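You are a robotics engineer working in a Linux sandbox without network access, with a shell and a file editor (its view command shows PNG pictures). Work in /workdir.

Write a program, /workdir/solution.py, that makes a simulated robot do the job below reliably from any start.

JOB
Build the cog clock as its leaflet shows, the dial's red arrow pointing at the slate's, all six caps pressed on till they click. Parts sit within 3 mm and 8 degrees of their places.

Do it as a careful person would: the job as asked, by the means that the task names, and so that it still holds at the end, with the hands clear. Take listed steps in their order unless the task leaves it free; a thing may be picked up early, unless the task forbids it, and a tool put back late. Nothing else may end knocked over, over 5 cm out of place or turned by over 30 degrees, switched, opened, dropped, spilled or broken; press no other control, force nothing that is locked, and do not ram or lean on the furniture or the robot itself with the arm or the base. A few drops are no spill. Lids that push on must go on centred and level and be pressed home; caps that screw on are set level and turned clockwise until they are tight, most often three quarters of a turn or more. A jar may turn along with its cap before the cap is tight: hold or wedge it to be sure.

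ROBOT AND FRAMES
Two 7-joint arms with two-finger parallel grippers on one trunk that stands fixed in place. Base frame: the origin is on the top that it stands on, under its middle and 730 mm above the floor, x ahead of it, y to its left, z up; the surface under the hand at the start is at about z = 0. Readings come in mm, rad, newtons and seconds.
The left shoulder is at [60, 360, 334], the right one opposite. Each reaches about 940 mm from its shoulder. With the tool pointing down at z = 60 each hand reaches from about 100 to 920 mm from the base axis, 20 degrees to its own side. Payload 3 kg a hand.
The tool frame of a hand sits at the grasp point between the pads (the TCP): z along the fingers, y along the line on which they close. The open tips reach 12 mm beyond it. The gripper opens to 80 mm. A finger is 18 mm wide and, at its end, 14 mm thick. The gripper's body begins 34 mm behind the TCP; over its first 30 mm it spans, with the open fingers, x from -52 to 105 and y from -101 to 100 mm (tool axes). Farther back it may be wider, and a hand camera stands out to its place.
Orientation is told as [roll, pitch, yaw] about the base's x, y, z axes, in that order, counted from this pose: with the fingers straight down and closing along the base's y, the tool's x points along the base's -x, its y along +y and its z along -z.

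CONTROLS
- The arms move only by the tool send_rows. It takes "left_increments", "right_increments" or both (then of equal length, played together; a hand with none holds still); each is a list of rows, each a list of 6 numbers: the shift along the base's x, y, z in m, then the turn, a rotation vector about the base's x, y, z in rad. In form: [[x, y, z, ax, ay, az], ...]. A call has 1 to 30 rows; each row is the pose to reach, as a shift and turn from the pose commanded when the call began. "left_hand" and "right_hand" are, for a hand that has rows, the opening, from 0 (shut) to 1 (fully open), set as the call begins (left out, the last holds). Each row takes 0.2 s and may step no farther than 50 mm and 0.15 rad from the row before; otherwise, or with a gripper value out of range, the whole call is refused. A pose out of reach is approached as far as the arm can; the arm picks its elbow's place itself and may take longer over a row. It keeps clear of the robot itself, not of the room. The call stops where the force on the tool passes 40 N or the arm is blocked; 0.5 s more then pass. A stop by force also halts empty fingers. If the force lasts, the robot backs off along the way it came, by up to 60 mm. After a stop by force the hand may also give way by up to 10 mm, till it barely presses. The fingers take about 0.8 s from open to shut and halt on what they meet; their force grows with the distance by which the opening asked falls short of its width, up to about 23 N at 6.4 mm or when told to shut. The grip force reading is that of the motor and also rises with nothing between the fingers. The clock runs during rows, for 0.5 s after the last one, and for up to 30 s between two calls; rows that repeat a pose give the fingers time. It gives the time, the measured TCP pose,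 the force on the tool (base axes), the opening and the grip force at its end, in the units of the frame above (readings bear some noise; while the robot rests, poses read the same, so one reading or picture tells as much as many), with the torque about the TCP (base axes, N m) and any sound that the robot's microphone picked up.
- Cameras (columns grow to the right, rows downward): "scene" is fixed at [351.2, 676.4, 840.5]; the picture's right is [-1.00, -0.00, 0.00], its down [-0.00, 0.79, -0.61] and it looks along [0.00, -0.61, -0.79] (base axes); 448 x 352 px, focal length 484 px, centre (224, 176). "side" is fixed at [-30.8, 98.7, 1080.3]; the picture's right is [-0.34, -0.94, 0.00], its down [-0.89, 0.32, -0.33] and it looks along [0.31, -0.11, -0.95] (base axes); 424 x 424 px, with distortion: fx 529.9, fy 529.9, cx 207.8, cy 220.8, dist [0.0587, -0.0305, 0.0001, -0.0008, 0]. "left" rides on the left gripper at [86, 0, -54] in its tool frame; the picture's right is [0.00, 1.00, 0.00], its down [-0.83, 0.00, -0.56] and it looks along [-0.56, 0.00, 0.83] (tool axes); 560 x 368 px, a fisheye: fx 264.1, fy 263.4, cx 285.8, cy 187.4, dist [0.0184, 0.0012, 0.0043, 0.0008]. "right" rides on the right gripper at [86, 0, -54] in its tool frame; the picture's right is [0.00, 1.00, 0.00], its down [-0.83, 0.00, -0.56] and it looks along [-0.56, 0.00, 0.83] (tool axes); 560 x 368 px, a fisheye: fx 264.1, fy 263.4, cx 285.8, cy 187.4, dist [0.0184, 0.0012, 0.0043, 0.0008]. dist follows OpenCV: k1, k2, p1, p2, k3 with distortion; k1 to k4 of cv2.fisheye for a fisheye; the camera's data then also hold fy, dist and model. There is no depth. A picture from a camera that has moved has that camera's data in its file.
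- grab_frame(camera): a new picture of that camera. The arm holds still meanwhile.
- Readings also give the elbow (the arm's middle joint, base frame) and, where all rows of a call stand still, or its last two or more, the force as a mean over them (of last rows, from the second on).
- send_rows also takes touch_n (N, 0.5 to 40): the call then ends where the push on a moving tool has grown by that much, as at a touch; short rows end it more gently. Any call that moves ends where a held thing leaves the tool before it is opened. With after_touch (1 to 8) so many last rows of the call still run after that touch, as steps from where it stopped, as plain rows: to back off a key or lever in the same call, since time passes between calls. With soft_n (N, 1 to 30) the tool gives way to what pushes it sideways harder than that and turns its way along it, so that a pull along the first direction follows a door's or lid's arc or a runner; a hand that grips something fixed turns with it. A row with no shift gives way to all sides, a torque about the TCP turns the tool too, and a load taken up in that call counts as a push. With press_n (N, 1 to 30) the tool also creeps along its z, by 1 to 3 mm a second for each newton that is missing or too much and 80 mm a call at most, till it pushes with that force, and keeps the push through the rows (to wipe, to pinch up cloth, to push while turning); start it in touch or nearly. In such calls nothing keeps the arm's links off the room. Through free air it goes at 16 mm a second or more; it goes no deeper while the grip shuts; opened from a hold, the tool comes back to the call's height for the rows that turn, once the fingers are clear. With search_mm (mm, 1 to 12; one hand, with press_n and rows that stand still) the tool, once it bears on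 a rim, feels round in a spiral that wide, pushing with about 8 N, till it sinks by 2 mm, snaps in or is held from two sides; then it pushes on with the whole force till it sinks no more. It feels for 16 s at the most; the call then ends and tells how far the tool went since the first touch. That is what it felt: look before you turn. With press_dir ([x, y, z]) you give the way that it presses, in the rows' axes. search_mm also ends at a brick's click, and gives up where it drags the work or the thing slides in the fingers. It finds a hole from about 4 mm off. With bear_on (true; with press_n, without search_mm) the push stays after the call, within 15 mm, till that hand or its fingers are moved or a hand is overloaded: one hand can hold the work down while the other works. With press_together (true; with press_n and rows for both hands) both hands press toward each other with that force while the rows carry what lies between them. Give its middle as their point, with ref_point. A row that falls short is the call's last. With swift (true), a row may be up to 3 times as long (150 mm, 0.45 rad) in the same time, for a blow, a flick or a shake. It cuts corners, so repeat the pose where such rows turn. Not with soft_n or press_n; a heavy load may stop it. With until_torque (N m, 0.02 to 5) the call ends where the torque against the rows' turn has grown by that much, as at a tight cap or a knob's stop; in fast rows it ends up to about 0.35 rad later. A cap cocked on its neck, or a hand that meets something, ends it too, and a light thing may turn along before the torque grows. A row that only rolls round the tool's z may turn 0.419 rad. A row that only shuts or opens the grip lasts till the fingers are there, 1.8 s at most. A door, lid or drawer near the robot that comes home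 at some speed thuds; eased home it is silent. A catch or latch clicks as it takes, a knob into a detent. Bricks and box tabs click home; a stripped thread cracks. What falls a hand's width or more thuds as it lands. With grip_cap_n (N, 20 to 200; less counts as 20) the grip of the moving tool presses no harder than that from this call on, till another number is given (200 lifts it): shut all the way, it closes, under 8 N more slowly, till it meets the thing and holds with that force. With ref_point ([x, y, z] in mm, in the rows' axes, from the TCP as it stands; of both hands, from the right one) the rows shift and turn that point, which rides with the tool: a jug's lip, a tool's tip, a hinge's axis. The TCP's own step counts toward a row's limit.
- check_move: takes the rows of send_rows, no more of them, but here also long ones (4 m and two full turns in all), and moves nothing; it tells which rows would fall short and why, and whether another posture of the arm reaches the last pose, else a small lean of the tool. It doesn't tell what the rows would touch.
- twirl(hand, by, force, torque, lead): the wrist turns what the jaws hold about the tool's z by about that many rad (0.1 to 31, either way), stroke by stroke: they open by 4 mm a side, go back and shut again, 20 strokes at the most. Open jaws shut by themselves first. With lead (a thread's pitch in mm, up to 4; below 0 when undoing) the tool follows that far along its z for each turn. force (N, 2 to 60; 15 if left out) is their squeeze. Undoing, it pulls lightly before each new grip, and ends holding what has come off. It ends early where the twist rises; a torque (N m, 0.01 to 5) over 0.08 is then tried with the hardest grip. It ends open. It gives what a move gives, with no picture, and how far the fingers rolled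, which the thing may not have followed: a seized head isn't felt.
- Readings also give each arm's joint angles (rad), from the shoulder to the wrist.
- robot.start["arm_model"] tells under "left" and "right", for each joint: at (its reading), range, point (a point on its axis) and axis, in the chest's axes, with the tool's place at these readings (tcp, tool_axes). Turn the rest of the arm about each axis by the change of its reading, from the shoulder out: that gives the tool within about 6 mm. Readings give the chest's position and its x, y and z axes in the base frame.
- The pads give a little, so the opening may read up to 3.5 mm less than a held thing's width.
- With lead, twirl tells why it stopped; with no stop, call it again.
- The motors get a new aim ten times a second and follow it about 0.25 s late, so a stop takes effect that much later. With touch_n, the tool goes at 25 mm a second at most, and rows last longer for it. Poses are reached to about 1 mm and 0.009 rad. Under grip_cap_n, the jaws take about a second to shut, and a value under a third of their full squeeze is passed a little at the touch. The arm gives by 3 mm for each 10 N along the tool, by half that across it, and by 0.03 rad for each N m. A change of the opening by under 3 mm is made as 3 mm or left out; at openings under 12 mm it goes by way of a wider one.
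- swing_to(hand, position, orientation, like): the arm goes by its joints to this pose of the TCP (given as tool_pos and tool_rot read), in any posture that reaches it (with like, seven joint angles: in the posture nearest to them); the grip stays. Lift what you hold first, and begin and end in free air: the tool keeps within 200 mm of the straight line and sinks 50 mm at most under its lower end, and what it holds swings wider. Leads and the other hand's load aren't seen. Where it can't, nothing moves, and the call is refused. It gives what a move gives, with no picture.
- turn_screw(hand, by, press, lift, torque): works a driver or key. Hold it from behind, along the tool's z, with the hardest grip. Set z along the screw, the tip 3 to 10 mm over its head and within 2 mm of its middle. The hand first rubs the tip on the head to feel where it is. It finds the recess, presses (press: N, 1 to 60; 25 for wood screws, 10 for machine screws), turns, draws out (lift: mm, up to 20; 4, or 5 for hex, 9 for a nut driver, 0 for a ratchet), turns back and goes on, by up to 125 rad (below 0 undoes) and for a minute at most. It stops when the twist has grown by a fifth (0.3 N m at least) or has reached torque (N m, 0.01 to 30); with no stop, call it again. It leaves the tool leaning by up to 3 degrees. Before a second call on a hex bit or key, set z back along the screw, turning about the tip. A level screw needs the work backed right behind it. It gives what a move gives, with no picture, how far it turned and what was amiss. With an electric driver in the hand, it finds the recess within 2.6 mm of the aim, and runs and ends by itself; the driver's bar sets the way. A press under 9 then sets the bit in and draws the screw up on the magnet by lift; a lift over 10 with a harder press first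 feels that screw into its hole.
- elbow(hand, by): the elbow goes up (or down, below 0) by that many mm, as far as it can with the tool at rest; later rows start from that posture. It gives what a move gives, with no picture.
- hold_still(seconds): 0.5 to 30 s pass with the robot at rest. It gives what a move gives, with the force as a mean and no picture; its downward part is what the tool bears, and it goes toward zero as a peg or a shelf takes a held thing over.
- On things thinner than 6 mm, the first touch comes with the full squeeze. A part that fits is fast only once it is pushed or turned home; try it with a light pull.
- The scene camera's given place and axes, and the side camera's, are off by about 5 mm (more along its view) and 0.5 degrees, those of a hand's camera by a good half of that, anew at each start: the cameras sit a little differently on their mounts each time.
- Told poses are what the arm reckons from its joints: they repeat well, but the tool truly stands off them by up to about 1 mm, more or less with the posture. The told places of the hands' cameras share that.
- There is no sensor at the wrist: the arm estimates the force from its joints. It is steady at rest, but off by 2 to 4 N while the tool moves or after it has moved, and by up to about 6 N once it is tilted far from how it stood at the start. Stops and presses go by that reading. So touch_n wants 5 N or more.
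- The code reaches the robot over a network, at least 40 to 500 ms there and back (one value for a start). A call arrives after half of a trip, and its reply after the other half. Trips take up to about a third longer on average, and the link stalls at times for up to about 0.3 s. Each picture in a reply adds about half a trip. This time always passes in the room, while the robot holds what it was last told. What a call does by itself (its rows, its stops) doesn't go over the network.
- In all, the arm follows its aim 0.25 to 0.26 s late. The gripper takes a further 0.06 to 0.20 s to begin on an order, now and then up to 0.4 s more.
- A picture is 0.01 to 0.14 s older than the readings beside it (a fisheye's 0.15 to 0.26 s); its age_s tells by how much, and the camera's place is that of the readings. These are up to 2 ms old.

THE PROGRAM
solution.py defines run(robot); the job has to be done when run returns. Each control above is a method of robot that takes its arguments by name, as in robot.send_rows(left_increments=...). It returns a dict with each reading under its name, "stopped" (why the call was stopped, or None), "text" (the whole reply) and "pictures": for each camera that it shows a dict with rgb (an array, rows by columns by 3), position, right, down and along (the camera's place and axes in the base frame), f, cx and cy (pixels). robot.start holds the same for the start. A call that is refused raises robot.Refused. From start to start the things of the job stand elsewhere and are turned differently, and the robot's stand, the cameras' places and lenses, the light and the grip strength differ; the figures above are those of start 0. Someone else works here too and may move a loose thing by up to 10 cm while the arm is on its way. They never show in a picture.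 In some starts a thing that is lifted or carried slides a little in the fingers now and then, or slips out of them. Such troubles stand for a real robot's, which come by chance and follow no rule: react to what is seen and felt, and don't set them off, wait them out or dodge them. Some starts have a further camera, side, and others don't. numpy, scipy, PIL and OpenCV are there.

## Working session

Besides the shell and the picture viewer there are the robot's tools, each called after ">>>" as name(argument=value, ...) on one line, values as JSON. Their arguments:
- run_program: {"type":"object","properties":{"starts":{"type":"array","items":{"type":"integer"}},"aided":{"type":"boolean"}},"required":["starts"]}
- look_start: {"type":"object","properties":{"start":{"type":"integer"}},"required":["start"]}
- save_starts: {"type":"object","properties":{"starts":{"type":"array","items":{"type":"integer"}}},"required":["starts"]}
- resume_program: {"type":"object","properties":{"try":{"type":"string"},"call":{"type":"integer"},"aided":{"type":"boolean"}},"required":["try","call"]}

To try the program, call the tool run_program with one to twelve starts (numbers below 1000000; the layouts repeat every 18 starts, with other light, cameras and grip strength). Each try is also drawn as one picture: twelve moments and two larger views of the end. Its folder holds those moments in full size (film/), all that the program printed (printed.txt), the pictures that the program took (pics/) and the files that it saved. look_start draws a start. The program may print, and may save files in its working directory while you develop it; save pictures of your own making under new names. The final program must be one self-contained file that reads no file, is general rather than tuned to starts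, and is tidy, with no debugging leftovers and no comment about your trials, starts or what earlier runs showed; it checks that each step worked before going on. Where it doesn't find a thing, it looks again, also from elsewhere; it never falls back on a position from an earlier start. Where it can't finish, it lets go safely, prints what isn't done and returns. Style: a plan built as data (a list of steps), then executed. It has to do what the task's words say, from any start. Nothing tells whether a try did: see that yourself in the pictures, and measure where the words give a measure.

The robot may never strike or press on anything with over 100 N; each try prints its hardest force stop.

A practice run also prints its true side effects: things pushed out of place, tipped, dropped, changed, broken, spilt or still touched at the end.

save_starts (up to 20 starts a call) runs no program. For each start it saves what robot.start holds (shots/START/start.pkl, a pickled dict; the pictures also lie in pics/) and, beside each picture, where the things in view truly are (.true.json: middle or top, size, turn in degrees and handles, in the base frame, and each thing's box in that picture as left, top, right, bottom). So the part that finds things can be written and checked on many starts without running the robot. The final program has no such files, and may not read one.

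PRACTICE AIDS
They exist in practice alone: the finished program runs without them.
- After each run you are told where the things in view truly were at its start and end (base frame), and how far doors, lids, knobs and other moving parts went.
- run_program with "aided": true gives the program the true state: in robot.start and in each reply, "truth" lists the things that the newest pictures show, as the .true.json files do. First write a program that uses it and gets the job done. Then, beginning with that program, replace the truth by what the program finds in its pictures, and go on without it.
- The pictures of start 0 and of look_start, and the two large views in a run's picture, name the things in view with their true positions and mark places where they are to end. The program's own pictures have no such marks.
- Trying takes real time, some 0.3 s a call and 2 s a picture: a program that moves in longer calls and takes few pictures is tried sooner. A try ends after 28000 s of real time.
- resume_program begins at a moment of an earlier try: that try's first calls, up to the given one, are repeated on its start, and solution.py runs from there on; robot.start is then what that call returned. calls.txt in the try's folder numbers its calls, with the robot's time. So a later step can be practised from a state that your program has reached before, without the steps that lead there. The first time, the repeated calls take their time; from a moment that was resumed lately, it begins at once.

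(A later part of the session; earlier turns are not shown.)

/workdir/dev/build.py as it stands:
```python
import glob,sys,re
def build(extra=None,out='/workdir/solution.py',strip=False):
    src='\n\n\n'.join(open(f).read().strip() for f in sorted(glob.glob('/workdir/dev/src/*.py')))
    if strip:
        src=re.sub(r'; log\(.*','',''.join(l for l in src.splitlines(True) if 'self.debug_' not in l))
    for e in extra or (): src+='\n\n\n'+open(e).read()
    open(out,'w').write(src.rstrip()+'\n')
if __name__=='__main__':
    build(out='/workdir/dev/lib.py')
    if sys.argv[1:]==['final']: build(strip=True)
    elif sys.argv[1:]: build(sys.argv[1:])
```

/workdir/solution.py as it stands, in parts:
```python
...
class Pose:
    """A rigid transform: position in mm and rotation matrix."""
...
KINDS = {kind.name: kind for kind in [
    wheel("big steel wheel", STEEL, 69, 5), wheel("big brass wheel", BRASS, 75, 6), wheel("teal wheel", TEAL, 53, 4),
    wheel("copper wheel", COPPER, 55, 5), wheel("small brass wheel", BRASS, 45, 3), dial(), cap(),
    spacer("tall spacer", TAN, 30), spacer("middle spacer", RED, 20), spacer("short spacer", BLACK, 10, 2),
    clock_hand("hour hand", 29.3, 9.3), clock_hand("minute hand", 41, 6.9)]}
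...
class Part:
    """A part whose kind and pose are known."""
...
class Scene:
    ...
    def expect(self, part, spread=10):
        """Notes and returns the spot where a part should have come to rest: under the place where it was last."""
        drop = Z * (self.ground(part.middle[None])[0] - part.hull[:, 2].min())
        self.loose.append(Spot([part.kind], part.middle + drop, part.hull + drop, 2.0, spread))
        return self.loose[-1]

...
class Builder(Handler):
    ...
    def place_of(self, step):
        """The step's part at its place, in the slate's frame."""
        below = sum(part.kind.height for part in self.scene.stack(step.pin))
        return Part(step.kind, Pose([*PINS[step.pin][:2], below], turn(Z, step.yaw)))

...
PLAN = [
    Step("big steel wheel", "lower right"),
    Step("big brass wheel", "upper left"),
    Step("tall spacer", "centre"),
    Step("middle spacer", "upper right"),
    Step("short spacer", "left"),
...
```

```bash
cd /workdir && python dev/build.py dev/dbg.py && python -m py_compile solution.py && wc -l solution.py
```

```text
2426 solution.py
```

>>> run_program(starts=[1602,1603])

```text
start 1602: the program ran to its end; ended at 1834 s after 1086 calls; force stops 0; side effects: none; picture: runs/075_start1602/film.png
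truly, at the start (base frame, mm): slate plaque middle [361.0, 34.0, 52.0], turned -4.0 degrees; big brass wheel middle [384.0, 304.0, 18.0], turned 28.0 degrees; copper wheel middle [486.0, 318.0, 18.0], turned 174.0 degrees; short spacer middle [205.0, 263.0, 17.0], turned -36.0 degrees; big steel wheel middle [543.0, -335.0, 13.0], turned -148.0 degrees; teal wheel middle [423.0, -290.0, 18.0], turned 10.0 degrees; short spacer middle [212.0, 296.0, 17.0], turned 179.0 degrees; small brass wheel middle [505.0, 210.0, 18.0], turned -4.0 degrees; middle spacer middle [271.0, 327.0, 22.0], turned -117.0 degrees; tall spacer middle [155.0, 176.0, 15.0], turned -78.0 degrees; clock dial middle [335.0, -292.0, 18.0], turned -90.0 degrees; hour hand middle [284.0, -117.0, 17.0], turned -49.0 degrees; minute hand middle [185.0, -56.0, 5.0], turned 90.0 degrees; pearl cap middle [195.0, 126.0, 18.0], turned -55.0 degrees; pearl cap middle [197.0, -199.0, 18.0], turned -54.0 degrees; pearl cap middle [217.0, 198.0, 18.0], turned 56.0 degrees
truly, at the end (base frame, mm): slate plaque middle [364.0, 37.0, 52.0], turned -4.0 degrees; big brass wheel middle [302.0, 72.0, 30.0], turned 116.0 degrees; copper wheel middle [286.0, 19.0, 40.0], turned 139.0 degrees; short spacer middle [287.0, 18.0, 29.0], turned 80.0 degrees; big steel wheel middle [424.0, 0.0, 30.0], turned 141.0 degrees; teal wheel middle [442.0, 49.0, 40.0], turned -3.0 degrees; short spacer middle [442.0, 49.0, 29.0], turned -155.0 degrees; small brass wheel middle [417.0, 86.0, 50.0], turned -3.0 degrees; middle spacer middle [417.0, 86.0, 34.0], turned -122.0 degrees; tall spacer middle [363.0, 37.0, 39.0], turned -80.0 degrees; clock dial middle [364.0, 37.0, 60.0], turned -3.0 degrees; hour hand middle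 [355.0, 44.0, 71.0], turned 54.0 degrees; minute hand middle [379.0, 45.0, 80.0], turned -64.0 degrees; pearl cap middle [286.0, 18.0, 52.0], turned -30.0 degrees; pearl cap middle [364.0, 37.0, 91.0], turned -62.0 degrees; pearl cap middle [423.0, -1.0, 42.0], turned 81.0 degrees
short spacer: the short spacer has jammed or tipped on its pin
short spacer: the short spacer has jammed or tipped on its pin
The clock is built.

start 1603: the program ran to its end; ended at 1622 s after 1116 calls; force stops 0; side effects: none; picture: runs/075_start1603/film.png
truly, at the start (base frame, mm): slate plaque middle [365.0, 0.0, 52.0], turned -90.0 degrees; big brass wheel middle [472.0, 306.0, 18.0], turned 164.0 degrees; copper wheel middle [460.0, 200.0, 18.0], turned -90.0 degrees; short spacer middle [135.0, 211.0, 5.0], turned -165.0 degrees; big steel wheel middle [489.0, -315.0, 18.0], turned -92.0 degrees; teal wheel middle [476.0, -168.0, 18.0], turned 128.0 degrees; short spacer middle [218.0, 118.0, 17.0], turned 50.0 degrees; small brass wheel middle [330.0, 203.0, 18.0], turned -180.0 degrees; middle spacer middle [227.0, 327.0, 22.0], turned -142.0 degrees; tall spacer middle [154.0, 118.0, 15.0], turned 146.0 degrees; clock dial middle [335.0, -292.0, 18.0], turned -90.0 degrees; hour hand middle [147.0, -42.0, 5.0], turned -101.0 degrees; minute hand middle [140.0, 61.0, 5.0], turned -33.0 degrees; pearl cap middle [237.0, 165.0, 18.0], turned -90.0 degrees; pearl cap middle [143.0, -162.0, 6.0], turned 113.0 degrees; pearl cap middle [65.0, 158.0, 6.0], turned 98.0 degrees
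truly, at the end (base frame, mm): slate plaque middle [366.0, -3.0, 52.0], turned -90.0 degrees; big brass wheel middle [396.0, 61.0, 30.0], turned 150.0 degrees; copper wheel middle [342.0, 73.0, 40.0], turned -162.0 degrees; short spacer middle [383.0, -81.0, 29.0], turned -158.0 degrees; big steel wheel middle [332.0, -65.0, 30.0], turned 126.0 degrees; teal wheel middle [383.0, -80.0, 40.0], turned 91.0 degrees; short spacer middle [341.0, 73.0, 29.0], turned -56.0 degrees; small brass wheel middle [418.0, -52.0, 50.0], turned -89.0 degrees; middle spacer middle [418.0, -53.0, 34.0], turned -143.0 degrees; tall spacer middle [366.0, -3.0, 39.0], turned 146.0 degrees; clock dial middle [366.0, -3.0, 60.0], turned -87.0 degrees; hour hand middle [372.0, 6.0, 71.0], turned -32.0 degrees; minute hand middle [374.0, -18.0, 80.0], turned -151.0 degrees; pearl cap middle [332.0, -65.0, 42.0], turned -93.0 degrees; pearl cap middle [396.0, 61.0, 42.0], turned 114.0 degrees; pearl cap middle [383.0, -81.0, 52.0], turned 97.0 degrees
small brass wheel: the small brass wheel does not show where it was
The clock is built.
```

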